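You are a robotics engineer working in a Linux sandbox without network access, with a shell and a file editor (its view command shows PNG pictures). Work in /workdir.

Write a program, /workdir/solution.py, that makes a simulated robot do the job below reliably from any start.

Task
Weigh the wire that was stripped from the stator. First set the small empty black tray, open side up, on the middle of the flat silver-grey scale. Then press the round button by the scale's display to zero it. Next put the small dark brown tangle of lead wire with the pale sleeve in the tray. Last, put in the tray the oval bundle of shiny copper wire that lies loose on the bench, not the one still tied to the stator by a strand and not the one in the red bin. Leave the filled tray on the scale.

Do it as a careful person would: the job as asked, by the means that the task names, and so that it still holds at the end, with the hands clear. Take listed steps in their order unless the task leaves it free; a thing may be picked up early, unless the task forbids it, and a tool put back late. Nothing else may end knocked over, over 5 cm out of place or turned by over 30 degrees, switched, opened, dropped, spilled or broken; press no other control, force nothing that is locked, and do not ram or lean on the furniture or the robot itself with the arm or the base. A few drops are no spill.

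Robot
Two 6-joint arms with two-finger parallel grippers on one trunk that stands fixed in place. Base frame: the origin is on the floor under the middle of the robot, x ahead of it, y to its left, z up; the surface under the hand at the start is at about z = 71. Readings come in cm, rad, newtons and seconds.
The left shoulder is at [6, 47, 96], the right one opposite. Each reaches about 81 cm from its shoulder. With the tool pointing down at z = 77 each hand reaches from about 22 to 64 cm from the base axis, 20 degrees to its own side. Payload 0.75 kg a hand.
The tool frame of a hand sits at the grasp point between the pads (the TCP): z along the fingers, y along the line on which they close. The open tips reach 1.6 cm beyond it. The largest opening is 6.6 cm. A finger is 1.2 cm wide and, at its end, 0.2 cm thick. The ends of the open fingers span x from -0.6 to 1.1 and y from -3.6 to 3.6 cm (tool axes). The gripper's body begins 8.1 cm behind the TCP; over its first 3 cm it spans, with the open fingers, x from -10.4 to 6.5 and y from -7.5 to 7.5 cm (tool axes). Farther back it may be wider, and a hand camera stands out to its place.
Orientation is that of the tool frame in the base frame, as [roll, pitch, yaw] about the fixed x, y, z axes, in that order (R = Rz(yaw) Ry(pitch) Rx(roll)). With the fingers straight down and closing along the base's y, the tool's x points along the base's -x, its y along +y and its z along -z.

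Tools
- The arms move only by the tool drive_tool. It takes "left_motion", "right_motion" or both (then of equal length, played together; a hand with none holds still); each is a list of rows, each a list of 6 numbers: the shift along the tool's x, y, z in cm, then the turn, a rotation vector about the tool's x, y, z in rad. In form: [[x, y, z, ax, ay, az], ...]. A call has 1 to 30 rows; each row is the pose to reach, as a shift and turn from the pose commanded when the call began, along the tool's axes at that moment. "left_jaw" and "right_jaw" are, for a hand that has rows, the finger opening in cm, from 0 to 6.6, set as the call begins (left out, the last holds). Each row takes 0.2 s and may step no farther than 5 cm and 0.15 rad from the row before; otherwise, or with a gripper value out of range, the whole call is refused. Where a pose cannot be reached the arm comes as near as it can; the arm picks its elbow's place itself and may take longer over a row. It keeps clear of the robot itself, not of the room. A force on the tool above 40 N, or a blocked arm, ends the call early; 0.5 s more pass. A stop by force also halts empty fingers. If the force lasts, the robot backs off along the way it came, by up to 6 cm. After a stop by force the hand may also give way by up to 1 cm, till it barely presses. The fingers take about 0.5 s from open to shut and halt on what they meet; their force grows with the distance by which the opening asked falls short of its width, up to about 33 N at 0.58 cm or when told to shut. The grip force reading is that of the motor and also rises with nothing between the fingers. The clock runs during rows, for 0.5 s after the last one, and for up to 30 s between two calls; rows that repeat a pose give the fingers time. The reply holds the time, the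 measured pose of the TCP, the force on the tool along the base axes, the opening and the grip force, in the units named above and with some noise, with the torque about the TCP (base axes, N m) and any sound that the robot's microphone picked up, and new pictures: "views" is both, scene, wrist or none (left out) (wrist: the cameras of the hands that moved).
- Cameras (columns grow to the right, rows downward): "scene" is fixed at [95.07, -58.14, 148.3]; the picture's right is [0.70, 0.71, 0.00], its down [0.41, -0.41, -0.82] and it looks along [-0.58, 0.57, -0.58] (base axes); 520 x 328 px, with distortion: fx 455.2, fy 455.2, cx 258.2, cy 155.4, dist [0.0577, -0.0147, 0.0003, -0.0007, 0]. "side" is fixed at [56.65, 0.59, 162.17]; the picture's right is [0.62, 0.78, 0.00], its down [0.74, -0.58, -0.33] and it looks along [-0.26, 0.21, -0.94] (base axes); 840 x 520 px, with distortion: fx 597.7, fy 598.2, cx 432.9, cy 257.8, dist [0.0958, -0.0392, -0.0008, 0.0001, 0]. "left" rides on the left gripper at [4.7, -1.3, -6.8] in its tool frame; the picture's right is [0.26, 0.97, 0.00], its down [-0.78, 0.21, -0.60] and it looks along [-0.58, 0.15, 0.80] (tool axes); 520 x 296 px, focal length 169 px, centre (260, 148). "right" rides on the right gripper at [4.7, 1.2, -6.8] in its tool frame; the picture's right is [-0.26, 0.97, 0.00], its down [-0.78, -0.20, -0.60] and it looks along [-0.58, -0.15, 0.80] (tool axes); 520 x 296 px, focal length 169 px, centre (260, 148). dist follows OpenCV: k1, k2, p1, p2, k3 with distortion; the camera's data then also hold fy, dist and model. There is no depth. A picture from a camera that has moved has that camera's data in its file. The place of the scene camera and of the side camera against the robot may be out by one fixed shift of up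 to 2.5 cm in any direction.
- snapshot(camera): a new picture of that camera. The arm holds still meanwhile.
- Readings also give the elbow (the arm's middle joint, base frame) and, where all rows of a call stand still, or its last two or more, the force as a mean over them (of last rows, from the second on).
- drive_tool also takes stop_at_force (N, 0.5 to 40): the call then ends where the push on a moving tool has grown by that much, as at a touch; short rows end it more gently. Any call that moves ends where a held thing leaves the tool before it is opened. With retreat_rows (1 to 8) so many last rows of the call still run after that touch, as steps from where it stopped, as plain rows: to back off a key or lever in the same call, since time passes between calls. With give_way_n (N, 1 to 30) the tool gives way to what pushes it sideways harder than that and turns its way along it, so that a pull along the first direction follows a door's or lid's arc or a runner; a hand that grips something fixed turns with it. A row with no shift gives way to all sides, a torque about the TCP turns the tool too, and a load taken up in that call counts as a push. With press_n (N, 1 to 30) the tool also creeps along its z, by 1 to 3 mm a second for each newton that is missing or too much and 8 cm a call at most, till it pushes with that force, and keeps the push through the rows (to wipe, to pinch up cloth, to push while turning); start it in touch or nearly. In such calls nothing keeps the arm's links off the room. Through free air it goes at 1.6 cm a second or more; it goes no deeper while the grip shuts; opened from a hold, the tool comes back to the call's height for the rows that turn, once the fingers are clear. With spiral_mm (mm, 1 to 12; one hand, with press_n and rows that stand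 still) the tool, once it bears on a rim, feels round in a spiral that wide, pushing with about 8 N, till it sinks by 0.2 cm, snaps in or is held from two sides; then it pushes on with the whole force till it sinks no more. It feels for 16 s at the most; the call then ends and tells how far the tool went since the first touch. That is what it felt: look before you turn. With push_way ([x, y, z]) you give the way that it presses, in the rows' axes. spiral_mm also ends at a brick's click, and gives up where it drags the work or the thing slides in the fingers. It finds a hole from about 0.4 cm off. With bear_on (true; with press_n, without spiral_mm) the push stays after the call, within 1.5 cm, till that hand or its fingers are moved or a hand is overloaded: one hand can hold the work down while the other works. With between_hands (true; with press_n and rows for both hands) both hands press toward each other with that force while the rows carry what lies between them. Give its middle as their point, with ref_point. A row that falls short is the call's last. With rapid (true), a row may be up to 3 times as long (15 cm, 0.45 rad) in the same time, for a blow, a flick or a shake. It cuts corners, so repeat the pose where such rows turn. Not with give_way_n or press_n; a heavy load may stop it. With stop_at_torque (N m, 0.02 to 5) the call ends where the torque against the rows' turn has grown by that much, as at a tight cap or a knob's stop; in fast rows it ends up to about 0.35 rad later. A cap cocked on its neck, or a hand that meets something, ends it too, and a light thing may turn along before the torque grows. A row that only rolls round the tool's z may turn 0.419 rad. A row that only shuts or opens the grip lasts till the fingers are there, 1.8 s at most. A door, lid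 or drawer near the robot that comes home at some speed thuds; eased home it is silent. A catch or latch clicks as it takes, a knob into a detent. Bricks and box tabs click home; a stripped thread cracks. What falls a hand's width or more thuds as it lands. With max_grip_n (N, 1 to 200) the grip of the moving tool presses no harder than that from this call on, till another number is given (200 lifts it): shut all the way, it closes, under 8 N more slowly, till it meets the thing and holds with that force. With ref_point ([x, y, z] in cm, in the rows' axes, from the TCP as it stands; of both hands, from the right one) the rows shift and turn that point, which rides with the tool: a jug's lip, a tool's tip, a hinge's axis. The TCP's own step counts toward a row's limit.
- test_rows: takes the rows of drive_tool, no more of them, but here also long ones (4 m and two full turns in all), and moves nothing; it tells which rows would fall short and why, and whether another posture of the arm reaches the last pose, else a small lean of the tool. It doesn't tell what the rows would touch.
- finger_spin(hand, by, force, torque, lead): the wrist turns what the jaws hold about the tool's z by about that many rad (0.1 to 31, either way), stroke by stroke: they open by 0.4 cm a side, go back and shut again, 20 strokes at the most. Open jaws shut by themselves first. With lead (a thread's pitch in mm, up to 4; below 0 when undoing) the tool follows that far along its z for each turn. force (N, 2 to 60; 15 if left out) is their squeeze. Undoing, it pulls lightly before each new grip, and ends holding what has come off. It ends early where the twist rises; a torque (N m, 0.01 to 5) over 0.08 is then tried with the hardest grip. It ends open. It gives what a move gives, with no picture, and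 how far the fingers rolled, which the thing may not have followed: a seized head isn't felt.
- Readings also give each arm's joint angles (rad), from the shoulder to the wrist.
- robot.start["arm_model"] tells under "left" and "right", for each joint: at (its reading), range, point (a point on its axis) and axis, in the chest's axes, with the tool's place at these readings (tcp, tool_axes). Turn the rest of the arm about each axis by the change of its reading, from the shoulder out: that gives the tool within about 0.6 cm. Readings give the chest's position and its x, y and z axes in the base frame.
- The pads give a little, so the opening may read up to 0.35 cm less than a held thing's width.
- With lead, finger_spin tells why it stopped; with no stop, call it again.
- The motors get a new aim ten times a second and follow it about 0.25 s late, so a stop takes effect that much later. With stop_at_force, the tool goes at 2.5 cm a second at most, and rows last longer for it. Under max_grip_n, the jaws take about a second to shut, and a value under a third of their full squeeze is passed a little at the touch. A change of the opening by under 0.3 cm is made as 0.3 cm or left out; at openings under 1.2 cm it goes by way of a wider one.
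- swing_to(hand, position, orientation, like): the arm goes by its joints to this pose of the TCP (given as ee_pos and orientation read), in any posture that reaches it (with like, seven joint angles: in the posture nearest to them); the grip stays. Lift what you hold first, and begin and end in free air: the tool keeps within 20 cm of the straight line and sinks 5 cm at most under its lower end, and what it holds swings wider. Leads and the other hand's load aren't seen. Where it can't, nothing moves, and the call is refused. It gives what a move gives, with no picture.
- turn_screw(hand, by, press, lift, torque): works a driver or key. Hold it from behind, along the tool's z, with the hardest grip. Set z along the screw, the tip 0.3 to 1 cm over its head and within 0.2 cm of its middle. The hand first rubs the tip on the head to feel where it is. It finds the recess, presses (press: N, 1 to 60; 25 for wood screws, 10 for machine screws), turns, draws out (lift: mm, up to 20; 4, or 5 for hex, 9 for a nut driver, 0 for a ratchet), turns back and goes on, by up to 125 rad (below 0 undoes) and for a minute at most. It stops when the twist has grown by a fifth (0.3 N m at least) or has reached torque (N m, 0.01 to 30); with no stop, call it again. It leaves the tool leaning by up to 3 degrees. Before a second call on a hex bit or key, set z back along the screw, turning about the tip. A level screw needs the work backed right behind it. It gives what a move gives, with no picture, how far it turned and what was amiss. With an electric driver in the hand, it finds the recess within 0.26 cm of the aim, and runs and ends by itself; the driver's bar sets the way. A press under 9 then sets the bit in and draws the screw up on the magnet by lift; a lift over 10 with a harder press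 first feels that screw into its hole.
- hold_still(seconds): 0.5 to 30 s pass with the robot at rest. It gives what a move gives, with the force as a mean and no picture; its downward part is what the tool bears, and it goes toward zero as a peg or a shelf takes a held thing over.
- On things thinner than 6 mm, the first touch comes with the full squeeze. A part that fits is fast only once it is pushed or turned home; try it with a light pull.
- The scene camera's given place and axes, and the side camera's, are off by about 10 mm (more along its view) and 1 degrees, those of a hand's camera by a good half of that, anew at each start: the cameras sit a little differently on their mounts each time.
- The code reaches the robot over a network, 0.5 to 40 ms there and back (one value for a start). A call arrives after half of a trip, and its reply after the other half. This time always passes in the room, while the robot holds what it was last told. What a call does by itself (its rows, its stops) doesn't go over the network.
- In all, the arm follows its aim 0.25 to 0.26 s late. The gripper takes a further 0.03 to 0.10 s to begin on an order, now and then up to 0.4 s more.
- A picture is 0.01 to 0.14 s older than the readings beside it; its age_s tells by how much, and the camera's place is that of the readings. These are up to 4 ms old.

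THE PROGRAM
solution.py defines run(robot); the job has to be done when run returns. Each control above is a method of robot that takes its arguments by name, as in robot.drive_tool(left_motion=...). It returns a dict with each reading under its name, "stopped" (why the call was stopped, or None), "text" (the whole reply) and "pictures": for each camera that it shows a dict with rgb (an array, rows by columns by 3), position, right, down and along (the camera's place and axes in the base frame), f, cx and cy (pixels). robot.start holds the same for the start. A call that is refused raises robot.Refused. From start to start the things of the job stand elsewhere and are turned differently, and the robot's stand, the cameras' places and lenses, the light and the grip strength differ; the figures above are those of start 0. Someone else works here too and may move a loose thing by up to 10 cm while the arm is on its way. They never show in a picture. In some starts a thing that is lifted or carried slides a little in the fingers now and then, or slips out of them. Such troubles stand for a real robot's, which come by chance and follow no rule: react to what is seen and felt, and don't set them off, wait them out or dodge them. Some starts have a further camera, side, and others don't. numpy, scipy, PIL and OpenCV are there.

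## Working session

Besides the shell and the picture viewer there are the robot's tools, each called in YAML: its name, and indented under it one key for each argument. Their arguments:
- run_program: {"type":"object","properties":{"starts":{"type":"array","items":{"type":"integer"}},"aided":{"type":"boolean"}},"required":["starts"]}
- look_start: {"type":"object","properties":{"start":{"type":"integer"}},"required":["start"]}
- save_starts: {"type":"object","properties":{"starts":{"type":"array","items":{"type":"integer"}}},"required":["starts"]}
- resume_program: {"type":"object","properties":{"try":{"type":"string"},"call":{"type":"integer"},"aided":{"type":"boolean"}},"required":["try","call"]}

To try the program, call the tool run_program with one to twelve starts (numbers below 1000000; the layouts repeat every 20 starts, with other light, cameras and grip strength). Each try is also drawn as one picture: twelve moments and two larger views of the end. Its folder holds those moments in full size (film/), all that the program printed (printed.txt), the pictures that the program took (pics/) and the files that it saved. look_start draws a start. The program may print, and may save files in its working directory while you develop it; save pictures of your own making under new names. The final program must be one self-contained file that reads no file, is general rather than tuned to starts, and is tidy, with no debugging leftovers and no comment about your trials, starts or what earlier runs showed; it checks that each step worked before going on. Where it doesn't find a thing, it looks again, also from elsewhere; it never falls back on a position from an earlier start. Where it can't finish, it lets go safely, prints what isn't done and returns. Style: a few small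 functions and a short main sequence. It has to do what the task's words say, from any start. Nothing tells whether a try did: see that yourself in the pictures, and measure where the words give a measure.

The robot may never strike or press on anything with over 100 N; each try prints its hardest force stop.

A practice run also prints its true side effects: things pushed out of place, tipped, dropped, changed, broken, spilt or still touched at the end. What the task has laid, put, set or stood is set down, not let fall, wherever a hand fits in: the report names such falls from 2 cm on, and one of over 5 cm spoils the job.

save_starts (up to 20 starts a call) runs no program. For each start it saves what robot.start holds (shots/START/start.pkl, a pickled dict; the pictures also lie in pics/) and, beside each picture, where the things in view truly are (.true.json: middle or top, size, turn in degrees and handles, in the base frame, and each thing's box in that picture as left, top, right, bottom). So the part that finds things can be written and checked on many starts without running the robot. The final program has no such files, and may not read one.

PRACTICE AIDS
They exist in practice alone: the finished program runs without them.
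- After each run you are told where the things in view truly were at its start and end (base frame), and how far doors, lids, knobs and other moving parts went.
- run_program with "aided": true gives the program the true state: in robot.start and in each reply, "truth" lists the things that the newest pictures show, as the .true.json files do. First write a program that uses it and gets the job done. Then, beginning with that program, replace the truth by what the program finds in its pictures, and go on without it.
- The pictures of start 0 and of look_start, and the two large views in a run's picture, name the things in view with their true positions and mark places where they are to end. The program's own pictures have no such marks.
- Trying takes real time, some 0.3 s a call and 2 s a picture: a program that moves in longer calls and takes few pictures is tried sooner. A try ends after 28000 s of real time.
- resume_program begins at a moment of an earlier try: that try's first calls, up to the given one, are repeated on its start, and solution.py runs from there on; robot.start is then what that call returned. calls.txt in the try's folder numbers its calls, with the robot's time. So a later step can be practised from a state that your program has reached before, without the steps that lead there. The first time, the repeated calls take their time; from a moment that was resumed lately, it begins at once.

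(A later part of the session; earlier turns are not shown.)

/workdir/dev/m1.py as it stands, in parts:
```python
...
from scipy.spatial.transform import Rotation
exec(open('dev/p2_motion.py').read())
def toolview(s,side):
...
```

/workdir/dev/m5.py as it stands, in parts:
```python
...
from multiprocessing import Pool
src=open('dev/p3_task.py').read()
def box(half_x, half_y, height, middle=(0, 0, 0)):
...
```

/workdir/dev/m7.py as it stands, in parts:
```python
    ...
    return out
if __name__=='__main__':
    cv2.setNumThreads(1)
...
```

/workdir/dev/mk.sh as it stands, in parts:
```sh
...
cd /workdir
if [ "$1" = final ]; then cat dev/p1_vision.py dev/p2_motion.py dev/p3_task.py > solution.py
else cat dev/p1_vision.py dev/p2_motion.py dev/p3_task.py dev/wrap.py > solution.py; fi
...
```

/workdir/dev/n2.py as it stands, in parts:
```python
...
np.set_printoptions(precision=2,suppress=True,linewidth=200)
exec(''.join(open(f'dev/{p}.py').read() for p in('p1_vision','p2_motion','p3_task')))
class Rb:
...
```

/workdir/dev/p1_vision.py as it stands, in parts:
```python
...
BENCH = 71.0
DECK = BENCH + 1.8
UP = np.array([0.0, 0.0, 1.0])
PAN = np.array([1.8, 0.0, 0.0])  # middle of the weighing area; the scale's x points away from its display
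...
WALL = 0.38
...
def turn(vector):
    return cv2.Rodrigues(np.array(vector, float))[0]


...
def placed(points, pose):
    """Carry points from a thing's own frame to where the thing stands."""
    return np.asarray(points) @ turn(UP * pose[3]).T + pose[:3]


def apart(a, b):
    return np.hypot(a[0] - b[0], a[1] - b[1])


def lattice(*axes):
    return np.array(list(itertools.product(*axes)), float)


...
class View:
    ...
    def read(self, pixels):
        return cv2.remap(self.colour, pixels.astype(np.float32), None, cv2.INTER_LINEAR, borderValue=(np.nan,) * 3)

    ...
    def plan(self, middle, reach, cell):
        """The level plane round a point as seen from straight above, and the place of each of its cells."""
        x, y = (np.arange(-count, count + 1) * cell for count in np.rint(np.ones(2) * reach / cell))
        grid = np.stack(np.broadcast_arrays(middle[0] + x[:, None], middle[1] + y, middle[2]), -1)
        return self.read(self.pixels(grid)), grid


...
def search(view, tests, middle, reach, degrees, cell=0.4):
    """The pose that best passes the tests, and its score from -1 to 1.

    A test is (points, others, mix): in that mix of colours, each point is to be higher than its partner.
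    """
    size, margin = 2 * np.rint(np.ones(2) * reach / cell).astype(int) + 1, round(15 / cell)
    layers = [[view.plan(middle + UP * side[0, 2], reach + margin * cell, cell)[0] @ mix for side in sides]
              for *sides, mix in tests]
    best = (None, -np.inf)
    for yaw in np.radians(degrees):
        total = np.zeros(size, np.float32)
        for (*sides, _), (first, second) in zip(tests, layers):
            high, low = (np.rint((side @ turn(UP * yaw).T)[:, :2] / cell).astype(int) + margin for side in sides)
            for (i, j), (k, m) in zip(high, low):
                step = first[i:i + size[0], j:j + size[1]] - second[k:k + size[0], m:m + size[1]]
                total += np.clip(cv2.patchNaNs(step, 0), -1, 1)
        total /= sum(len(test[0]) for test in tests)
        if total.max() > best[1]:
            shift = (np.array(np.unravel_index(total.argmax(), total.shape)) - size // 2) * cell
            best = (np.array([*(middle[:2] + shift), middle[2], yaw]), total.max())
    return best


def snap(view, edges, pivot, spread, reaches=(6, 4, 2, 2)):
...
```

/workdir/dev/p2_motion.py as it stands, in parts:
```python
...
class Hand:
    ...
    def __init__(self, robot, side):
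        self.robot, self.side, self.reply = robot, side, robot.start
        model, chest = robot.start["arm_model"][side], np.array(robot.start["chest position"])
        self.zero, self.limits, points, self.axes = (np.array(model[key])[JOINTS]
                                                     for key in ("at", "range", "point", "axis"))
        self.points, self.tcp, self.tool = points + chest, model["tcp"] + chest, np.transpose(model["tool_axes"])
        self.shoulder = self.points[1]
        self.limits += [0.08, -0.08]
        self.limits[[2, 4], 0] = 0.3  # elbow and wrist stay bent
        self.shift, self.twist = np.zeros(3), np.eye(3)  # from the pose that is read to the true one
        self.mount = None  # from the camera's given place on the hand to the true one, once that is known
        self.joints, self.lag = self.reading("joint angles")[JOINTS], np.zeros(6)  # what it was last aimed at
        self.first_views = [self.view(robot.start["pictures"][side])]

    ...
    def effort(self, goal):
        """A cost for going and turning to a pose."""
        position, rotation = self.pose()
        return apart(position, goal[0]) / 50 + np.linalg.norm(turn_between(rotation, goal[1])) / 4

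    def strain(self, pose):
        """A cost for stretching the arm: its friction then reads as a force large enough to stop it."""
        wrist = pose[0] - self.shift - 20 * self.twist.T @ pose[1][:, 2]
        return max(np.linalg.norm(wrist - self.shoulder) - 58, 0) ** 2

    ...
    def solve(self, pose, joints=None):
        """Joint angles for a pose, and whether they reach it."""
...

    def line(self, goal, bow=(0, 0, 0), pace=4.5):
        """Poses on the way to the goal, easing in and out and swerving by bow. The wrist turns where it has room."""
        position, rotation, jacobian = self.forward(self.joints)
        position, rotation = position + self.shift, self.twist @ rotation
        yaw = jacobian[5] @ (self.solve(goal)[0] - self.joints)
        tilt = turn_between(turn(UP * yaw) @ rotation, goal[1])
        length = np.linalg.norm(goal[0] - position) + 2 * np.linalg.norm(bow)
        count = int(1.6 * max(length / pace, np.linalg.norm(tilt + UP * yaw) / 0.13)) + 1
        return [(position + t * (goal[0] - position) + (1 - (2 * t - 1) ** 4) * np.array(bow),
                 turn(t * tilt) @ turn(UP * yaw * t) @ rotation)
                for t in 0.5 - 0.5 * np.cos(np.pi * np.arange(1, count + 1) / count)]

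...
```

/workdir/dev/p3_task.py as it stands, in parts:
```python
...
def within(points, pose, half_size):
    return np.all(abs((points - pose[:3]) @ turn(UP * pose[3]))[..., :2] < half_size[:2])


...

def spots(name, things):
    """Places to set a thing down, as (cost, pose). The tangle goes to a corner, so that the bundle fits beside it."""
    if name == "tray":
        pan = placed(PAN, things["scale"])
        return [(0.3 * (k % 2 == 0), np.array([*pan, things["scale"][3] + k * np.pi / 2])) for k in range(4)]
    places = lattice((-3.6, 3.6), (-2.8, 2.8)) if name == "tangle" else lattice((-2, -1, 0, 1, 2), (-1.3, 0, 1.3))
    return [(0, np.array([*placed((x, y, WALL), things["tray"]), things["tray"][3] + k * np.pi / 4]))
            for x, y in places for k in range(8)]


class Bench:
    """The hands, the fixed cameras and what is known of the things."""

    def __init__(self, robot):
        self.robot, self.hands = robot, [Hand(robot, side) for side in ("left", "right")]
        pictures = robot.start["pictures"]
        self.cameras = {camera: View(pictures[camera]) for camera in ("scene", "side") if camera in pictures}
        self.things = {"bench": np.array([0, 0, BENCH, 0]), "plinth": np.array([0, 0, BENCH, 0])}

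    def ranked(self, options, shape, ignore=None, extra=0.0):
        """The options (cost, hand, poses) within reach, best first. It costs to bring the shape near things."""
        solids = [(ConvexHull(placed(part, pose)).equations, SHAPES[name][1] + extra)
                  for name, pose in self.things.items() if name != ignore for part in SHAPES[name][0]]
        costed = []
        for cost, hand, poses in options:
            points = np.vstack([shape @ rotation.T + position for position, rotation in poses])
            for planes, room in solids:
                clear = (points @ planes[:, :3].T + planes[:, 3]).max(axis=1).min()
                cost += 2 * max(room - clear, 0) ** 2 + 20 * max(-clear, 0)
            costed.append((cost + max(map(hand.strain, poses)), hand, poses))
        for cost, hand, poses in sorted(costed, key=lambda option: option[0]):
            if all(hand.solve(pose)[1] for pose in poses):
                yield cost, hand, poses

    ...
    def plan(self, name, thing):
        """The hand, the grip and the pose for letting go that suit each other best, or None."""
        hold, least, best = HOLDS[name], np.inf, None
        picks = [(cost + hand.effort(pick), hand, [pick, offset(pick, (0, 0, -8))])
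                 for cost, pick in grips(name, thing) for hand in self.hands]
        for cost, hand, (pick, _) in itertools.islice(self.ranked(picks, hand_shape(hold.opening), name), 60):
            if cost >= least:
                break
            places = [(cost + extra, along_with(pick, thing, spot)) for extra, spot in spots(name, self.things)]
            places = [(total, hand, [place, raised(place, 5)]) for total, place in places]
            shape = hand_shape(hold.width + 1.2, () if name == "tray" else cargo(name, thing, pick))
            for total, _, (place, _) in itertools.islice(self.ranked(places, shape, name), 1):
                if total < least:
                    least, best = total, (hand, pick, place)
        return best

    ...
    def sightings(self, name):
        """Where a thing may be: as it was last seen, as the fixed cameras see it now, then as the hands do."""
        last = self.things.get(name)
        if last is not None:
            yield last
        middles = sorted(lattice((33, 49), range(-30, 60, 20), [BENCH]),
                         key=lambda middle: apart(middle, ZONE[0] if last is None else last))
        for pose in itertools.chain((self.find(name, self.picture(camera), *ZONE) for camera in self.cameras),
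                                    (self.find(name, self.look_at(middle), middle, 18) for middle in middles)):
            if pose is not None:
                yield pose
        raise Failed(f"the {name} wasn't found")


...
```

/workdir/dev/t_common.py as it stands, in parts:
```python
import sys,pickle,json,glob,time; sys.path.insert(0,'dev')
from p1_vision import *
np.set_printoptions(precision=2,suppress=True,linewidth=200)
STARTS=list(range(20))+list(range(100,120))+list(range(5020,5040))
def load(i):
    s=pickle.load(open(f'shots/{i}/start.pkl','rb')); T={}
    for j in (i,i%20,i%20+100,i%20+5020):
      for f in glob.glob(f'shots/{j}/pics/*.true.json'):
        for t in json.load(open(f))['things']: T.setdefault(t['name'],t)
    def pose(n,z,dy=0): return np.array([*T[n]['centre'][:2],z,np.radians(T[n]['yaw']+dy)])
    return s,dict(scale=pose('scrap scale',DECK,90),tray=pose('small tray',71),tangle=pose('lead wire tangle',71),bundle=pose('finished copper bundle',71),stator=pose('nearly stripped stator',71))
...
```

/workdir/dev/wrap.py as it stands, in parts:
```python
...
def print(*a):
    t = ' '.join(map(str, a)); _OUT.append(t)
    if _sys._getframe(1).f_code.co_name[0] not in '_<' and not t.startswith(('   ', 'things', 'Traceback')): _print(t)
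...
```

```bash
cd /workdir; python - <<'E'
def sub(f,a,b):
    s=open(f).read(); assert s.count(a)==1,(f,a,s.count(a)); open(f,'w').write(s.replace(a,b))
p1,p2,p3='dev/p1_vision.py','dev/p2_motion.py','dev/p3_task.py'
sub(p2,'''        self.limits += [0.08, -0.08]
        self.limits[[2, 4], 0] = 0.3 ''','''        self.limits += [0.025, -0.025]
        self.limits[[2, 4], 0] = 0.25 ''')
sub(p2,'''        return max(np.linalg.norm(wrist - self.shoulder) - 58, 0) ** 2''','''        return 0.2 * max(np.linalg.norm(wrist - self.shoulder) - 55, 0) ** 2''')
sub(p2,'''    def line(self''','''    def reaches(self, pose):
        """Whether the arm gets to a pose with a little to spare in each joint."""
        joints, solved = self.solve(pose)
        return solved and abs(joints - self.limits.T).min() > 0.055

    def line(self''')
sub(p3,'all(hand.solve(pose)[1] for pose in poses)','all(map(hand.reaches, poses))')
s=open(p3).read(); a=s.index('def spots('); b=s.index('class Bench')
open(p3,'w').write(s[:a]+'''def tray_spots(tray, scale):
    """The scale's middle, as (cost, pose); failing that the bench beside it, where the other hand can take over."""
    side = np.sign(((tray[:3] - scale[:3]) @ turn(UP * scale[3]))[1])
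    return [(cost + 0.3 * (k % 2 == 0), np.array([*placed(spot, scale), scale[3] + k * np.pi / 2]))
            for cost, spot in ((0, PAN), (10, (-4, 19 * side, BENCH - DECK))) for k in range(4)]


def wire_spots(name, tray):
    """Places in the tray, as (cost, pose). The tangle goes to a corner, so that the bundle fits beside it."""
    places = lattice((-3.6, 3.6), (-2.8, 2.8)) if name == "tangle" else lattice((-2, -1, 0, 1, 2), (-1.3, 0, 1.3))
    return [(0, np.array([*placed((x, y, WALL), tray), tray[3] + k * np.pi / 4])) for x, y in places for k in range(8)]


'''+s[b:])
sub(p3,'''        picks = [(cost + hand.effort(pick)''','''        spots = tray_spots(thing, self.things["scale"]) if name == "tray" else wire_spots(name, self.things["tray"])
        picks = [(cost + hand.effort(pick)''')
sub(p3,'for extra, spot in spots(name, self.things)]','for extra, spot in spots]')
sub(p3,'''f"the {name} wasn't found"''','''f"the {name} wasn't found within reach"''')
E
cat > dev/n3.py <<'E'
import sys; sys.path.insert(0,'dev')
from t_common import load,STARTS,time
import numpy as np
from multiprocessing import Pool
src=''.join(open(f'dev/{p}.py').read() for p in('p1_vision','p2_motion','p3_task'))
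exec(src.replace('''        return best

    def travel''','''        self.least=least
        return best

    def travel'''))
class Rb:
    def __init__(s,st): s.start=st
def desc(b,p):
    if p is None: return 'NONE'
    h=p[0]; w=lambda q:np.linalg.norm(q[0]-h.shift-20*h.twist.T@q[1][:,2]-h.shoulder)
    return '%s c%.1f p%.2f w%.0f/%.0f'%(h.side[0],b.least,np.arccos(-p[1][1][2,2]),w(p[1]),w(p[2]))
def job(i):
    s,T=load(i); out=[]; rng=np.random.default_rng(i)
    for k in range(4):
      b=Bench(Rb(s)); row=[]
      for h in b.hands: h.twist=turn(np.radians(rng.normal(size=3)*2.5)*(k>0)); h.shift=rng.normal(size=3)*[.5,.5,.1]*(k>0)
      for name in 'tray','tangle','bundle':
        TT={n:p.copy() for n,p in T.items()}
        if name!='tray': TT['tray']=np.array([*placed(PAN,T['scale']),T['scale'][3]+np.pi/2])
        if k>1:
          while True:
            a=rng.uniform(0,6.28); TT[name][:2]=T[name][:2]+10*np.array([np.cos(a),np.sin(a)])
            if not(within(TT[name][:3],T['scale'],np.array([11,8.5])+(9 if name=='tray' else 4)) or apart(TT[name],T['stator'])<14 or TT[name][0]>T['scale'][0]+(4 if name=='tray' else 8)): break
        b.things.update(TT); p=b.plan(name,TT[name]); row.append(desc(b,p))
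        if name=='tray' and p and p[2][0][2]<74.5:
            R=p[2][1]@p[1][1].T; t=np.r_[R@(TT[name][:3]-p[1][0])+p[2][0],TT[name][3]+np.arctan2(R[1,0],R[0,0])]
            b.things['tray']=t; p=b.plan(name,t); row[-1]+=' STAGE-> '+desc(b,p)
      out.append(f'{i} {k} pan {placed(PAN,T["scale"])[:2].round()} '+' | '.join(row))
    return out
if __name__=='__main__':
    for o in Pool(2).imap(job,range(20)): print('\n'.join(o))
E
export OMP_NUM_THREADS=1; time python dev/n3.py
```

```text
0 0 pan [43. 13.] l c1.1 p0.25 w54/42 | l c2.0 p0.20 w39/51 | l c2.0 p0.20 w47/51
0 1 pan [43. 13.] l c1.2 p0.25 w55/44 | l c2.0 p0.20 w40/53 | l c2.0 p0.20 w48/52
0 2 pan [43. 13.] l c2.4 p0.00 w52/55 | l c2.2 p0.20 w34/51 | l c1.8 p0.25 w37/51
0 3 pan [43. 13.] r c10.4 p0.00 w43/49 STAGE-> l c0.6 p0.00 w55/54 | l c2.2 p0.25 w41/50 | l c2.2 p0.25 w37/51
1 0 pan [48.  8.] r c3.0 p0.50 w50/58 | l c2.2 p0.20 w43/54 | l c2.1 p0.20 w54/54
1 1 pan [48.  8.] r c2.3 p0.50 w49/57 | l c2.2 p0.20 w43/54 | l c2.2 p0.20 w54/54
1 2 pan [48.  8.] r c10.2 p0.00 w48/48 STAGE-> r c10.3 p0.00 w47/47 | l c2.6 p0.00 w39/55 | l c1.7 p0.25 w48/55
1 3 pan [48.  8.] r c3.5 p0.50 w51/58 | l c2.2 p0.20 w34/54 | l c1.7 p0.25 w45/54
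2 0 pan [43.  3.] r c0.4 p0.25 w41/55 | l c2.0 p0.20 w43/54 | l c9.0 p0.47 w53/50
2 1 pan [43.  3.] r c0.4 p0.25 w41/55 | l c2.0 p0.20 w43/55 | l c9.6 p0.40 w51/54
2 2 pan [43.  3.] r c0.7 p0.25 w35/54 | l c2.1 p0.20 w33/54 | l c1.6 p0.00 w42/56
2 3 pan [43.  3.] r c0.7 p0.00 w37/56 | l c2.0 p0.20 w33/55 | l c1.6 p0.25 w39/55
3 0 pan [48.  8.] r c2.7 p0.50 w40/57 | l c2.0 p0.20 w47/53 | l c7.7 p0.63 w51/50
3 1 pan [48.  8.] r c2.6 p0.50 w40/57 | l c2.0 p0.20 w48/55 | l c7.7 p0.63 w51/50
3 2 pan [48.  8.] r c2.8 p0.50 w46/57 | l c28.6 p0.40 w51/54 | l c1.6 p0.00 w45/56
3 3 pan [48.  8.] r c2.0 p0.50 w30/56 | l c2.2 p0.20 w44/54 | l c3.5 p0.25 w43/53
4 0 pan [48.  3.] r c1.2 p0.25 w41/57 | l c2.6 p0.00 w43/56 | l c3.3 p0.20 w55/55
4 1 pan [48.  3.] r c1.4 p0.25 w41/57 | l c2.1 p0.20 w42/55 | l c3.0 p0.20 w52/55
4 2 pan [48.  3.] r c0.5 p0.25 w50/55 | l c2.7 p0.32 w39/55 | l c1.9 p0.25 w51/56
4 3 pan [48.  3.] r c0.4 p0.25 w49/55 | l c2.7 p0.32 w32/55 | l c2.7 p0.32 w46/54
5 0 pan [48.  8.] r c3.1 p0.50 w38/57 | l c2.4 p0.20 w42/53 | l c3.2 p0.25 w53/53
5 1 pan [48.  8.] r c2.5 p0.50 w43/57 | l c2.4 p0.20 w42/54 | l c3.2 p0.25 w53/53
5 2 pan [48.  8.] r c3.0 p0.50 w39/57 | l c2.6 p0.20 w45/53 | l c2.0 p0.25 w43/52
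5 3 pan [48.  8.] r c2.6 p0.50 w42/57 | l c2.6 p0.20 w43/53 | l c1.9 p0.25 w46/53
6 0 pan [43. 13.] l c2.4 p0.50 w55/39 | l c1.9 p0.25 w44/51 | l c1.7 p0.25 w47/51
6 1 pan [43. 13.] l c2.7 p0.50 w56/39 | l c1.9 p0.25 w43/51 | l c1.7 p0.25 w47/51
6 2 pan [43. 13.] r c10.4 p0.00 w52/45 STAGE-> l c1.1 p0.25 w55/44 | l c2.1 p0.25 w47/54 | l c1.9 p0.20 w45/54
6 3 pan [43. 13.] r c10.3 p0.00 w46/46 STAGE-> l c1.1 p0.25 w54/43 | l c1.9 p0.25 w37/52 | l c1.3 p0.00 w44/53
7 0 pan [43.  3.] r c0.4 p0.25 w48/53 | l c2.1 p0.20 w45/53 | l c1.2 p0.00 w49/56
7 1 pan [43.  3.] r c0.4 p0.25 w49/53 | l c2.1 p0.20 w45/53 | l c1.1 p0.00 w49/56
7 2 pan [43.  3.] r c0.3 p0.00 w52/55 | l c2.3 p0.20 w37/55 | l c4.4 p0.20 w44/54
7 3 pan [43.  3.] r c1.0 p0.25 w36/52 | l c2.2 p0.20 w36/53 | l c4.5 p0.20 w44/54
8 0 pan [43.  8.] r c1.6 p0.25 w54/57 | l c2.1 p0.25 w37/53 | l c8.8 p0.47 w51/47
8 1 pan [43.  8.] r c1.8 p0.25 w54/57 | l c2.1 p0.25 w35/52 | l c8.8 p0.47 w49/45
8 2 pan [43.  8.] l c1.2 p0.25 w54/45 | l c2.0 p0.25 w43/53 | l c2.6 p0.32 w38/51
8 3 pan [43.  8.] r c1.0 p0.25 w47/57 | l c2.3 p0.25 w34/55 | l c3.1 p0.32 w38/53
9 0 pan [48.  8.] r c3.0 p0.50 w49/58 | l c2.0 p0.20 w40/53 | l c1.3 p0.00 w51/56
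9 1 pan [48.  8.] l c2.4 p0.50 w56/55 | l c1.9 p0.25 w39/55 | l c1.1 p0.00 w48/55
9 2 pan [48.  8.] r c10.4 p0.00 w46/48 STAGE-> r c10.3 p0.00 w48/48 | l c2.2 p0.20 w42/55 | l c1.5 p0.00 w49/56
9 3 pan [48.  8.] r c2.3 p0.50 w35/57 | l c2.2 p0.20 w37/53 | l c1.9 p0.32 w47/54
10 0 pan [43. -2.] r c0.3 p0.00 w47/52 | l c2.5 p0.32 w41/54 | l c4.1 p0.20 w52/56
10 1 pan [43. -2.] r c0.3 p0.00 w47/53 | l c2.5 p0.32 w42/55 | l c4.4 p0.20 w53/56
10 2 pan [43. -2.] r c0.4 p0.00 w38/53 | l c2.3 p0.32 w51/55 | l c1.9 p0.25 w44/56
10 3 pan [43. -2.] r c0.5 p0.00 w45/52 | l c2.7 p0.32 w32/54 | l c1.9 p0.25 w46/56
11 0 pan [43.  8.] r c1.6 p0.50 w40/55 | l c1.7 p0.25 w45/55 | l c2.9 p0.50 w52/55
11 1 pan [43.  8.] r c1.7 p0.50 w40/55 | l c1.7 p0.25 w45/54 | l c2.9 p0.50 w52/55
11 2 pan [43.  8.] r c1.6 p0.25 w49/57 | l c1.9 p0.25 w49/55 | l c1.1 p0.00 w45/55
11 3 pan [43.  8.] r c1.7 p0.50 w51/55 | l c1.9 p0.25 w44/54 | l c1.1 p0.00 w45/54
12 0 pan [48.  3.] r c1.3 p0.25 w40/57 | l c2.9 p0.32 w44/55 | l c3.8 p0.32 w53/55
12 1 pan [48.  3.] r c1.4 p0.25 w40/57 | l c3.1 p0.32 w43/56 | l c3.8 p0.32 w53/55
12 2 pan [48.  3.] r c1.8 p0.50 w46/55 | l c2.9 p0.25 w36/54 | l c2.5 p0.32 w48/55
12 3 pan [48.  3.] r c0.7 p0.25 w46/55 | l c2.7 p0.00 w38/55 | l c4.5 p0.25 w45/55
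13 0 pan [43.  3.] r c0.4 p0.00 w49/56 | l c1.7 p0.20 w40/54 | l c2.9 p0.25 w52/53
13 1 pan [43.  3.] r c0.4 p0.25 w53/54 | l c1.7 p0.20 w39/54 | l c2.9 p0.25 w52/53
13 2 pan [43.  3.] r c0.4 p0.25 w44/54 | l c3.0 p0.32 w30/51 | l c1.8 p0.20 w42/52
13 3 pan [43.  3.] r c0.4 p0.00 w39/56 | l c1.9 p0.20 w41/54 | l c4.3 p0.32 w40/54
14 0 pan [43.  8.] r c1.5 p0.25 w53/57 | l c2.0 p0.25 w45/53 | l c6.4 p0.47 w47/46
14 1 pan [43.  8.] r c0.8 p0.25 w52/56 | l c2.0 p0.25 w42/51 | l c6.5 p0.47 w45/48
14 2 pan [43.  8.] r c2.2 p0.50 w49/56 | l c5.1 p0.32 w43/52 | l c1.5 p0.00 w43/55
14 3 pan [43.  8.] r c1.9 p0.50 w36/55 | l c1.8 p0.25 w48/52 | l c1.5 p0.00 w40/53
15 0 pan [48.  8.] r c2.6 p0.50 w46/57 | l c2.3 p0.20 w49/54 | l c1.3 p0.00 w51/56
15 1 pan [48.  8.] r c3.4 p0.50 w33/58 | l c2.3 p0.20 w49/53 | l c1.1 p0.00 w50/55
15 2 pan [48.  8.] l c2.2 p0.00 w58/53 | l c2.7 p0.25 w37/56 | l c6.2 p0.32 w43/53
15 3 pan [48.  8.] l c2.8 p0.00 w58/53 | l c2.5 p0.20 w46/54 | l c1.4 p0.00 w49/56
16 0 pan [43.  3.] r c0.5 p0.25 w46/53 | l c2.1 p0.20 w48/53 | l c1.2 p0.00 w49/56
16 1 pan [43.  3.] r c0.2 p0.00 w40/54 | l c2.1 p0.20 w47/53 | l c1.0 p0.00 w48/55
16 2 pan [43.  3.] r c0.5 p0.25 w52/55 | l c19.9 p0.50 w53/55 | l c2.7 p0.32 w40/54
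16 3 pan [43.  3.] r c0.2 p0.00 w36/55 | l c2.2 p0.20 w40/52 | l c1.7 p0.00 w45/55
17 0 pan [43.  3.] r c0.4 p0.25 w49/53 | l c2.3 p0.20 w43/53 | l c1.3 p0.00 w49/56
17 1 pan [43.  3.] r c0.5 p0.25 w49/54 | l c2.3 p0.20 w43/54 | l c1.4 p0.25 w53/54
17 2 pan [43.  3.] r c0.3 p0.00 w35/55 | l c2.3 p0.25 w36/55 | l c1.2 p0.00 w44/55
17 3 pan [43.  3.] r c0.6 p0.25 w44/53 | l c2.2 p0.20 w50/54 | l c1.7 p0.00 w45/56
18 0 pan [43.  3.] r c0.4 p0.25 w47/53 | l c1.9 p0.20 w46/53 | l c1.2 p0.00 w49/56
18 1 pan [43.  3.] r c0.4 p0.25 w47/53 | l c1.9 p0.20 w46/53 | l c1.2 p0.00 w49/56
18 2 pan [43.  3.] r c0.3 p0.00 w43/55 | l c40.8 p0.32 w51/53 | l c1.4 p0.25 w41/53
18 3 pan [43.  3.] r c0.2 p0.00 w34/54 | l c38.4 p0.32 w53/53 | l c5.9 p0.20 w47/54
19 0 pan [43.  3.] r c0.7 p0.25 w38/54 | l c2.3 p0.20 w40/53 | l c2.1 p0.25 w52/53
19 1 pan [43.  3.] r c0.7 p0.00 w41/56 | l c2.4 p0.20 w40/53 | l c2.1 p0.25 w52/53
19 2 pan [43.  3.] r c1.1 p0.25 w36/55 | l c2.2 p0.20 w47/54 | l c1.6 p0.00 w45/56
19 3 pan [43.  3.] r c2.1 p0.50 w30/51 | l c3.6 p0.32 w27/51 | l c1.4 p0.00 w41/55
real	0m37.762s
user	1m12.909s
sys	0m0.312s
```

```bash
cd /workdir; ls dev; cat dev/mk.sh; wc -l dev/p*.py; cat dev/p3_task.py
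```

```text
a1.py
a2.py
a3.py
a4.py
a5.py
a6.py
a7.py
a8.py
ab.py
all1.py
b1.py
base.py
bq.py
c1.py
c2.py
c3.py
c4.py
c5.py
cache.pkl
cache.py
cal.pkl
d1.py
d2.py
d3.py
drift.py
dry.py
dry2.py
ds.py
e1.py
e2.py
e3.py
ev.py
f1.py
f2.py
f3.py
f4.py
fr.py
fs.py
g1.py
g2.py
geo.py
h1.py
k1.py
k2.py
kin.py
logm.py
lv.py
m0.png
m1.png
m1.py
m2.png
m2.py
m3.png
m3.py
m4.py
m5.py
m6.py
m7.py
m8.py
mk.sh
mont.py
mounts.pkl
mv.py
n1.py
n2.py
n3.py
old_p1.txt
old_p2.txt
old_p3.txt
ov.py
p1_before.py
p1_vision.py
p2_motion.py
p3_task.py
pe.py
pick.py
s1.py
s2.py
s3.py
s4.py
s5.py
solution_015.py
solution_016.py
solution_019.py
solution_023.py
summ.py
sv.pkl
t1.py
t2.py
t3.py
t4.py
t5.py
t_common.py
v.png
v1.png
wrap.py
#!/bin/bash
cd /workdir
if [ "$1" = final ]; then cat dev/p1_vision.py dev/p2_motion.py dev/p3_task.py > solution.py
else cat dev/p1_vision.py dev/p2_motion.py dev/p3_task.py dev/wrap.py > solution.py; fi
python -c "import solution" && wc -l solution.py
  311 dev/p1_before.py
  311 dev/p1_vision.py
  195 dev/p2_motion.py
  448 dev/p3_task.py
   21 dev/pe.py
    6 dev/pick.py
 1292 total


# ---------------------------------------------------------------- planning

def box(half_x, half_y, height, middle=(0, 0, 0)):
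    return lattice((-half_x, half_x), (-half_y, half_y), (0, height)) + middle


def ovoid(half_x, half_y, height):
    ring = np.array([(half_x * np.cos(a), half_y * np.sin(a), 0) for a in np.arange(12) * np.pi / 6])
    return np.vstack([0.5 * ring, ring + UP * height / 2, 0.5 * ring + UP * height])


SHAPES = {  # each thing's convex parts, and the room to leave round them
    "bench": ([box(200, 200, -9)], 0.2),
    "plinth": ([box(18, 62, 13)], 3.0),
    "scale": ([box(11, 8.5, -1.8)], 1.0),
    "tray": ([box(WALL / 2, TRAY[1], TRAY[2], (side * (TRAY[0] - WALL / 2), 0, 0)) for side in (1, -1)]
             + [box(TRAY[0], WALL / 2, TRAY[2], (0, side * (TRAY[1] - WALL / 2), 0)) for side in (1, -1)], 1.2),
    "stator": ([np.vstack([box(9.1, 3.8, 8, 4 * UP), box(5.3, 5.6, 16.1)])], 3.0),
    "tangle": ([ovoid(2.4, 1.2, 2.3)], 1.2),
    "bundle": ([ovoid(5.05, 2.5, 4.6)], 1.2)}
FIND = {"scale": find_scale, "stator": find_stator, "tray": find_tray, "tangle": find_tangle, "bundle": find_bundle}

# How a thing is taken: its width in the grip, the opening before, the height of the fingertips over its foot, where
# the hand looks from (in its own axes, from the foot's middle) and how high over the scale the thing is carried.
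Hold = collections.namedtuple("Hold", "width opening tips hover lift")
HOLDS = {"tray": Hold(WALL, 3.6, 1.0, (3, 0, -20), 3.0),
         "tangle": Hold(2.4, 5.0, 0.4, (0, 0, -11), 5.1),
         "bundle": Hold(5.0, OPEN, 0.8, (2, 0, -13), 5.1)}


def offset(pose, step):
    """A tool pose shifted along its own axes."""
    return pose[0] + pose[1] @ step, pose[1]


def raised(pose, height):
    return pose[0] + UP * height, pose[1]


def along_with(pose, old, new):
    """Where a tool pose goes when the thing that it holds goes from old to new."""
    rotation = turn(UP * (new[3] - old[3]))
    return rotation @ (pose[0] - old[:3]) + new[:3], rotation @ pose[1]


def within(points, pose, half_size):
    return np.all(abs((points - pose[:3]) @ turn(UP * pose[3]))[..., :2] < half_size[:2])


def turned(angle, period=np.pi):
    """The angle's distance from the nearest multiple of the period."""
    return (angle + period / 2) % period - period / 2


def body(name, pose):
    return placed(np.vstack(SHAPES[name][0]), pose)


def cargo(name, thing, pick):
    """Points round a thing, in the frame of the tool that takes it."""
    return (body(name, thing) - pick[0]) @ pick[1]


def hand_shape(gap, held=()):
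    return np.vstack([BODY, *finger_shapes(gap), *held])


def grips(name, thing):
    """Ways to take a thing, as (cost, tool pose): the tray by the middle of a wall, wire across its length."""
    if name == "tray":
        ways = [(spot, yaw + flip, 0, 0) for flip in (0, np.pi) for side in (1, -1) for spot, yaw in
                (((0, side * (TRAY[1] - WALL / 2), 2), 0), ((side * (TRAY[0] - WALL / 2), 0, 2), np.pi / 2))]
    else:
        ways = [((0, 0, HOLDS[name].width / 2), flip, askew, roll)
                for flip, askew, roll in lattice((0, np.pi), (-0.3, 0, 0.3), (-0.4, -0.2, 0, 0.2, 0.4))]
    for (spot, yaw, askew, roll), pitch in itertools.product(ways, (-0.25, 0, 0.25, 0.5)):
        rotation, middle = pointing(thing[3] + yaw + askew, pitch, roll), placed(spot, thing)
        lowest = 0.2 + abs(rotation[2, :2]) @ [0.5, HOLDS[name].opening / 2 - 0.5]
        tip = middle + rotation[:, 2] * (thing[2] + max(HOLDS[name].tips, lowest) - middle[2]) / rotation[2, 2]
        yield (pitch / 0.5) ** 2 + (roll / 0.25) ** 2 + (askew / 0.25) ** 2, (tip - rotation @ TIP, rotation)


def tray_spots(tray, scale):
    """The scale's middle, as (cost, pose); failing that the bench beside it, where the other hand can take over."""
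    side = np.sign(((tray[:3] - scale[:3]) @ turn(UP * scale[3]))[1])
    return [(cost + 0.3 * (k % 2 == 0), np.array([*placed(spot, scale), scale[3] + k * np.pi / 2]))
            for cost, spot in ((0, PAN), (10, (-4, 19 * side, BENCH - DECK))) for k in range(4)]


def wire_spots(name, tray):
    """Places in the tray, as (cost, pose). The tangle goes to a corner, so that the bundle fits beside it."""
    places = lattice((-3.6, 3.6), (-2.8, 2.8)) if name == "tangle" else lattice((-2, -1, 0, 1, 2), (-1.3, 0, 1.3))
    return [(0, np.array([*placed((x, y, WALL), tray), tray[3] + k * np.pi / 4])) for x, y in places for k in range(8)]


class Bench:
    """The hands, the fixed cameras and what is known of the things."""

    def __init__(self, robot):
        self.robot, self.hands = robot, [Hand(robot, side) for side in ("left", "right")]
        pictures = robot.start["pictures"]
        self.cameras = {camera: View(pictures[camera]) for camera in ("scene", "side") if camera in pictures}
        self.things = {"bench": np.array([0, 0, BENCH, 0]), "plinth": np.array([0, 0, BENCH, 0])}

    def ranked(self, options, shape, ignore=None, extra=0.0):
        """The options (cost, hand, poses) within reach, best first. It costs to bring the shape near things."""
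        solids = [(ConvexHull(placed(part, pose)).equations, SHAPES[name][1] + extra)
                  for name, pose in self.things.items() if name != ignore for part in SHAPES[name][0]]
        costed = []
        for cost, hand, poses in options:
            points = np.vstack([shape @ rotation.T + position for position, rotation in poses])
            for planes, room in solids:
                clear = (points @ planes[:, :3].T + planes[:, 3]).max(axis=1).min()
                cost += 2 * max(room - clear, 0) ** 2 + 20 * max(-clear, 0)
            costed.append((cost + max(map(hand.strain, poses)), hand, poses))
        for cost, hand, poses in sorted(costed, key=lambda option: option[0]):
            if all(map(hand.reaches, poses)):
                yield cost, hand, poses

    def best(self, options, shape, hands=None):
        """The hand and the poses of the best option (cost, poses), or None."""
        options = [(cost + hand.effort(poses[0]), hand, poses)
                   for cost, poses in options for hand in hands or self.hands]
        return next((option[1:] for option in self.ranked(options, shape)), None)

    def plan(self, name, thing):
        """The hand, the grip and the pose for letting go that suit each other best, or None."""
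        hold, least, best = HOLDS[name], np.inf, None
        spots = tray_spots(thing, self.things["scale"]) if name == "tray" else wire_spots(name, self.things["tray"])
        picks = [(cost + hand.effort(pick), hand, [pick, offset(pick, (0, 0, -8))])
                 for cost, pick in grips(name, thing) for hand in self.hands]
        for cost, hand, (pick, _) in itertools.islice(self.ranked(picks, hand_shape(hold.opening), name), 60):
            if cost >= least:
                break
            places = [(cost + extra, along_with(pick, thing, spot)) for extra, spot in spots]
            places = [(total, hand, [place, raised(place, 5)]) for total, place in places]
            shape = hand_shape(hold.width + 1.2, () if name == "tray" else cargo(name, thing, pick))
            for total, _, (place, _) in itertools.islice(self.ranked(places, shape, name), 1):
                if total < least:
                    least, best = total, (hand, pick, place)
        return best

    def travel(self, hand, goal, held=(), room=0.4):
        """Go to a pose by the lowest way that is clear. After one stop by force, go on with more room."""
        sideways = np.cross(UP, goal[0] - hand.pose()[0])
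        sideways /= np.linalg.norm(sideways) + 1e-6
        bows = [side * sideways + up * UP for side in (0, -5, 5, -10, 10) for up in (0, 2, 5, 9, 14, 20)]
        options = [(np.linalg.norm(bow * [0.15, 0.15, 0.4]), hand, hand.line(goal, bow)) for bow in bows]
        ways = self.ranked(options, hand_shape(hand.reading("finger_gap"), held), extra=room)
        try:
            hand.follow(next(ways, options[0])[2])
        except Failed as trouble:
            if room > 1 or "force" not in str(trouble):
                raise
            self.travel(hand, goal, held, room + 1)

    def park(self, *hands):
        for hand in hands:
            home = np.array([hand.shoulder[0] + 27, 0.95 * hand.shoulder[1], BENCH + 31]) + hand.shift
            if np.linalg.norm(hand.pose()[0] - home) > 4:
                self.travel(hand, (home, pointing(0)))

    def look_from(self, hand, pose):
        """Bring a hand to a pose, with the other one out of its way, and take a picture."""
        self.park(*(other for other in self.hands if other is not hand))
        self.travel(hand, pose)
        if hand.reading("finger_gap") < OPEN - 0.5:
            hand.grip(OPEN)
        return hand.look()

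    def look_at(self, point, hands=None, step=(7, 0, -23), yaws=np.arange(12) * np.pi / 6):
        """A hand's picture of a point from a step off it, as upright as may be, or None if that is out of reach."""
        options = [(4 * pitch, [offset((point[:3], pointing(yaw, pitch)), step)])
                   for yaw, pitch in lattice(yaws, (0, 0.25, 0.5))]
        best = self.best(options, hand_shape(OPEN), hands)
        return best and self.look_from(best[0], *best[1])

    def picture(self, camera):
        """A fixed camera's picture, with the hands out of the way."""
        self.park(*self.hands)
        view = View(self.robot.snapshot(camera=camera)["pictures"][camera])
        view.eye, view.axes = self.cameras[camera].eye, self.cameras[camera].axes
        return view

    def support(self, name, place):
        """The height of what a thing at this place lies on. The scale's own pose is that of its deck."""
        if name in ("tangle", "bundle") and "tray" in self.things and within(place[:3], self.things["tray"], TRAY):
            return self.things["tray"][2] + WALL
        return DECK if name == "scale" or within(place[:3], self.things["scale"], (11, 8.5)) else BENCH

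    def find(self, name, view, middle, reach):
        """The pose of a thing that a picture shows within reach of the middle, or None."""
        if view is None:
            return None
        near = np.max(reach) < 15
        for other in ["stator"] if near else ["stator", "tray"]:  # their dark nooks look like the tangle
            if name == "tangle" and other in self.things:
                view = view.without(body(other, self.things[other]))
        height = self.support(name, middle) if near or name == "scale" else BENCH
        pose = FIND[name](view, np.array([*middle[:2], height]), reach)
        if pose is not None and self.support(name, pose) != height:
            pose = FIND[name](view, np.array([*pose[:2], self.support(name, pose)]), 6)
        return pose

    def sightings(self, name):
        """Where a thing may be: as it was last seen, as the fixed cameras see it now, then as the hands do."""
        last = self.things.get(name)
        if last is not None:
            yield last
        middles = sorted(lattice((33, 49), range(-30, 60, 20), [BENCH]),
                         key=lambda middle: apart(middle, ZONE[0] if last is None else last))
        for pose in itertools.chain((self.find(name, self.picture(camera), *ZONE) for camera in self.cameras),
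                                    (self.find(name, self.look_at(middle), middle, 18) for middle in middles)):
            if pose is not None:
                yield pose
        raise Failed(f"the {name} wasn't found within reach")


# ---------------------------------------------------------------- the job

def calibrate(bench, hand):
    """Learn how a hand truly stands from pictures of the scale, one from afar and one from close by."""
    scale = bench.things["scale"]
    for shift in (0, 0, 0), (-3, -4, 1), (-3, 4, 1), (3, 0, 2):
        for distance in 23, 13:
            view = bench.look_at(scale[:3] + shift, [hand], (7, 0, -distance))
            true_view = view and registered(view, scale, [2, 2, 2, 0.06, 0.06, 0.05])
            if true_view is None or hand.mount is None:
                break
            hand.calibrate(view, true_view)
        else:
            return
    raise Failed(f"the {hand.side} hand's camera couldn't be calibrated")


def survey(bench):
    """Find the scale, calibrate the hands and the fixed cameras against it, and find the other things."""
    bench.things.pop("scale", None)
    scale = bench.things["scale"] = next(bench.sightings("scale"))
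    for hand in bench.hands[::-1]:
        calibrate(bench, hand)
    bench.things["plinth"][:2] = bench.hands[0].shift[:2]
    for camera in bench.cameras:
        view = bench.picture(camera)
        view = bench.cameras[camera] = registered(view, scale, [2, 2, 2, 0.015, 0.015, 0.05]) or view
        for name in FIND:
            pose = None if name in bench.things else bench.find(name, view, *ZONE)
            if pose is not None:
                bench.things[name] = pose
    for pose in bench.sightings("stator"):
        pose = bench.find("stator", bench.look_at(pose[:3] + 12 * UP), pose, 10)
        if pose is not None:
            bench.things["stator"] = pose
            return


def close_look(bench, hand, name, pick):
    """Find a thing with the hand that is to take it: from close by and turned like its grip, or else from afar."""
    expected, yaw = bench.things[name], np.arctan2(-pick[1][0, 1], pick[1][1, 1])
    pose = bench.find(name, bench.look_at(expected, [hand], HOLDS[name].hover, [yaw]), expected, 10)
    return bench.find(name, bench.look_at(expected, [hand]), expected, 10) if pose is None else pose


def approach(bench, name):
    """Hover over a thing till it is seen where it was expected. Returns the plan for it."""
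    for expected in bench.sightings(name):
        for _ in range(4):
            plan = bench.plan(name, expected)
            if plan is None:
                break
            hand, pick, place = plan
            bench.things[name] = expected
            pose = close_look(bench, hand, name, pick)
            if pose is None:
                break
            pose[3] = expected[3] + turned(pose[3] - expected[3])
            bench.things[name] = pose
            if apart(pose, expected) < 2 and abs(pose[3] - expected[3]) < 0.4:
                return hand, along_with(pick, expected, pose), place
            expected = pose


def holds(hand, name):
    return 0.3 * HOLDS[name].width < hand.reading("finger_gap") < HOLDS[name].width + 1.5


def set_down(bench, hand, pose, height, held):
    above = raised(pose, height - pose[0][2])
    bench.travel(hand, above, held)
    hand.move(above, within=0.3)
    hand.touch(raised(pose, -0.1))


def let_go(bench, hand, name, thing, pick):
    """Note where the thing that was taken with this grip should be now, open the fingers a little and rise."""
    position, rotation = hand.pose()
    rotation = rotation @ pick[1].T
    place, yaw = rotation @ (thing[:3] - pick[0]) + position, np.arctan2(rotation[1, 0], rotation[0, 0])
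    bench.things[name] = np.array([*place[:2], bench.support(name, place), thing[3] + yaw])
    hand.grip(max(hand.reading("finger_gap") + 1.2, 2))
    hand.move(raised(hand.pose(), 7), within=2)


def take(hand, name, pick):
    """Go down round a thing and shut the fingers on it. Returns how much higher than planned they hold it."""
    hand.touch(pick)
    short = hand.pose()[0][2] - pick[0][2]
    if short > 1.3:
        raise Failed(f"the fingers met something on their way round the {name}")
    hand.touch(raised(pick, short + 0.3))  # fingertips that bear on the bench would jam as they shut
    hand.grip(0)
    if not holds(hand, name):
        raise Failed(f"the grip missed the {name}")
    return hand.pose()[0][2] - pick[0][2]


def carry(bench, name, hand, pick, place):
    """Take a thing and set it down at its place. If that is hindered, it goes back to where it lay."""
    thing, above = bench.things[name], offset(pick, (0, 0, -5))
    hand.grip(HOLDS[name].opening)
    bench.travel(hand, above)
    hand.move(above, within=0.4)
    try:
        rise = take(hand, name, pick)
        pick, place = raised(pick, rise), raised(place, rise)
        held, height = cargo(name, thing, pick), pick[0][2] - thing[2] + DECK + HOLDS[name].lift
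        del bench.things[name]
        hand.move(raised(pick, height + 1 - pick[0][2]))  # the arm dips as it sets off sideways
        set_down(bench, hand, place, height, held)
    except Failed:
        if name not in bench.things and holds(hand, name):
            set_down(bench, hand, pick, height, held)
        raise
    finally:
        let_go(bench, hand, name, thing, pick)


def inspect(bench):
    """Look at the scale from above and note where the things on it are. Returns the names of those seen."""
    pan = placed(PAN, bench.things["scale"])
    view = bench.look_at(pan)
    scale = bench.find("scale", view, pan, 12)
    if scale is not None and apart(scale, bench.things["scale"]) > 2.5:
        bench.things["scale"] = scale
    seen = []
    for name in HOLDS:
        pose = bench.find(name, view, pan, 10 if name == "tray" else 6)
        if pose is not None and name in bench.things and apart(pose, bench.things[name]) < 5:
            bench.things[name] = pose
            seen.append(name)
    if "tray" not in seen:
        approach(bench, "tray")
    return seen + ["tray"]


def in_place(things, name, slack=0.0):
    """Whether the tray stands square on the middle of the scale, or the wire lies inside the tray."""
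    if name == "tray":
        return (apart(things["tray"], placed(PAN, things["scale"])) < 1.5 + slack
                and abs(turned(things["tray"][3] - things["scale"][3], np.pi / 2)) < 0.2 + 0.2 * slack)
    return within(0.8 * body(name, things[name]) + 0.2 * things[name][:3], things["tray"], TRAY + slack)


def put(bench, name):
    """Bring a thing to its place, and see that it is there."""
    plan = approach(bench, name)
    if not in_place(bench.things, name):
        carry(bench, name, *plan)
        if name not in inspect(bench) or not in_place(bench.things, name):
            raise Failed(f"the {name} isn't seen at its place")


def keep(bench, *names):
    """Put back whichever of these things has been seen to leave its place."""
    for name in names:
        if not in_place(bench.things, name, slack=0.8):
            put(bench, name)


def view_display(bench, hand, pose):
    """Look closely at the scale's front. Returns whether it shows zero, and how far off its button is seen."""
    scale = bench.things["scale"]
    view = bench.look_from(hand, pose).without(placed(box(*TRAY) * [1.04, 1.04, 1.1], bench.things["tray"]))
    true_view = registered(view, scale, [0.7, 0.7, 0.7, 0.02, 0.02, 0.02])
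    if true_view is None or apart(true_view.eye, view.eye) > 3.5:
        inspect(bench)
        raise Failed("the scale's button isn't seen at its place")
    button = placed(BUTTON, scale)
    return shows_zero(true_view, scale), view.eye + (button - true_view.eye) @ true_view.axes.T @ view.axes - button


def press(hand, pose):
    """Push the shut fingers down a little at a time, to one step beyond the click, and rise again."""
    hand.grip(0)
    hand.move(raised(pose, 2), within=0.25)
    with contextlib.suppress(Failed):  # a stop by force may be a press too: the display tells
        for depth in 0, 0.3, 0.6, 0.9, 1.2:
            clicked = hand.reply.get("heard")
            hand.touch(raised(pose, -depth))
            if clicked:
                break
    hand.move(raised(pose, 3))


def tare(bench):
    """Press the scale's button, and see that the display shows zero."""
    keep(bench, "tray")
    scale = bench.things["scale"]
    options = []
    for yaw, pitch in lattice(np.arange(-3, 4) * 0.3, (0, 0.25, 0.5)):
        pose = offset((placed(BUTTON, scale), pointing(scale[3] + yaw, pitch)), -TIP)
        options.append(((pitch / 0.25) ** 2 + yaw ** 2, [pose, offset(pose, (0, 0, -8))]))
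    best = bench.best(options, hand_shape(0))
    if best is None:
        raise Failed("the scale's button is out of reach")
    hand, ((position, rotation), above) = best
    _, miss = view_display(bench, hand, above)
    press(hand, (position + miss, rotation))
    zero, _ = view_display(bench, hand, above)
    if not zero:
        raise Failed("the display doesn't show zero")


def persist(what, step, *arguments):
    """Try a step up to five times. Returns whether it worked."""
    for _ in range(5):
        try:
            step(*arguments)
            return True
        except Failed as trouble:
            print(f"Trouble with '{what}': {trouble}")
    return False


def run(robot):
    bench = Bench(robot)
    steps = [("find the scale and the stator", survey, bench),
             ("set the tray on the scale", put, bench, "tray"),
             ("zero the scale", tare, bench),
             ("put the tangle in the tray", put, bench, "tangle"),
             ("put the bundle in the tray", put, bench, "bundle"),
             ("leave the filled tray on the scale", keep, bench, *HOLDS)]
    while steps and persist(*steps[0]):
        del steps[0]
    persist("clear the hands", bench.park, *bench.hands)
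    print("Not done: " + "; ".join(step[0] for step in steps) if steps else "Done.")
```

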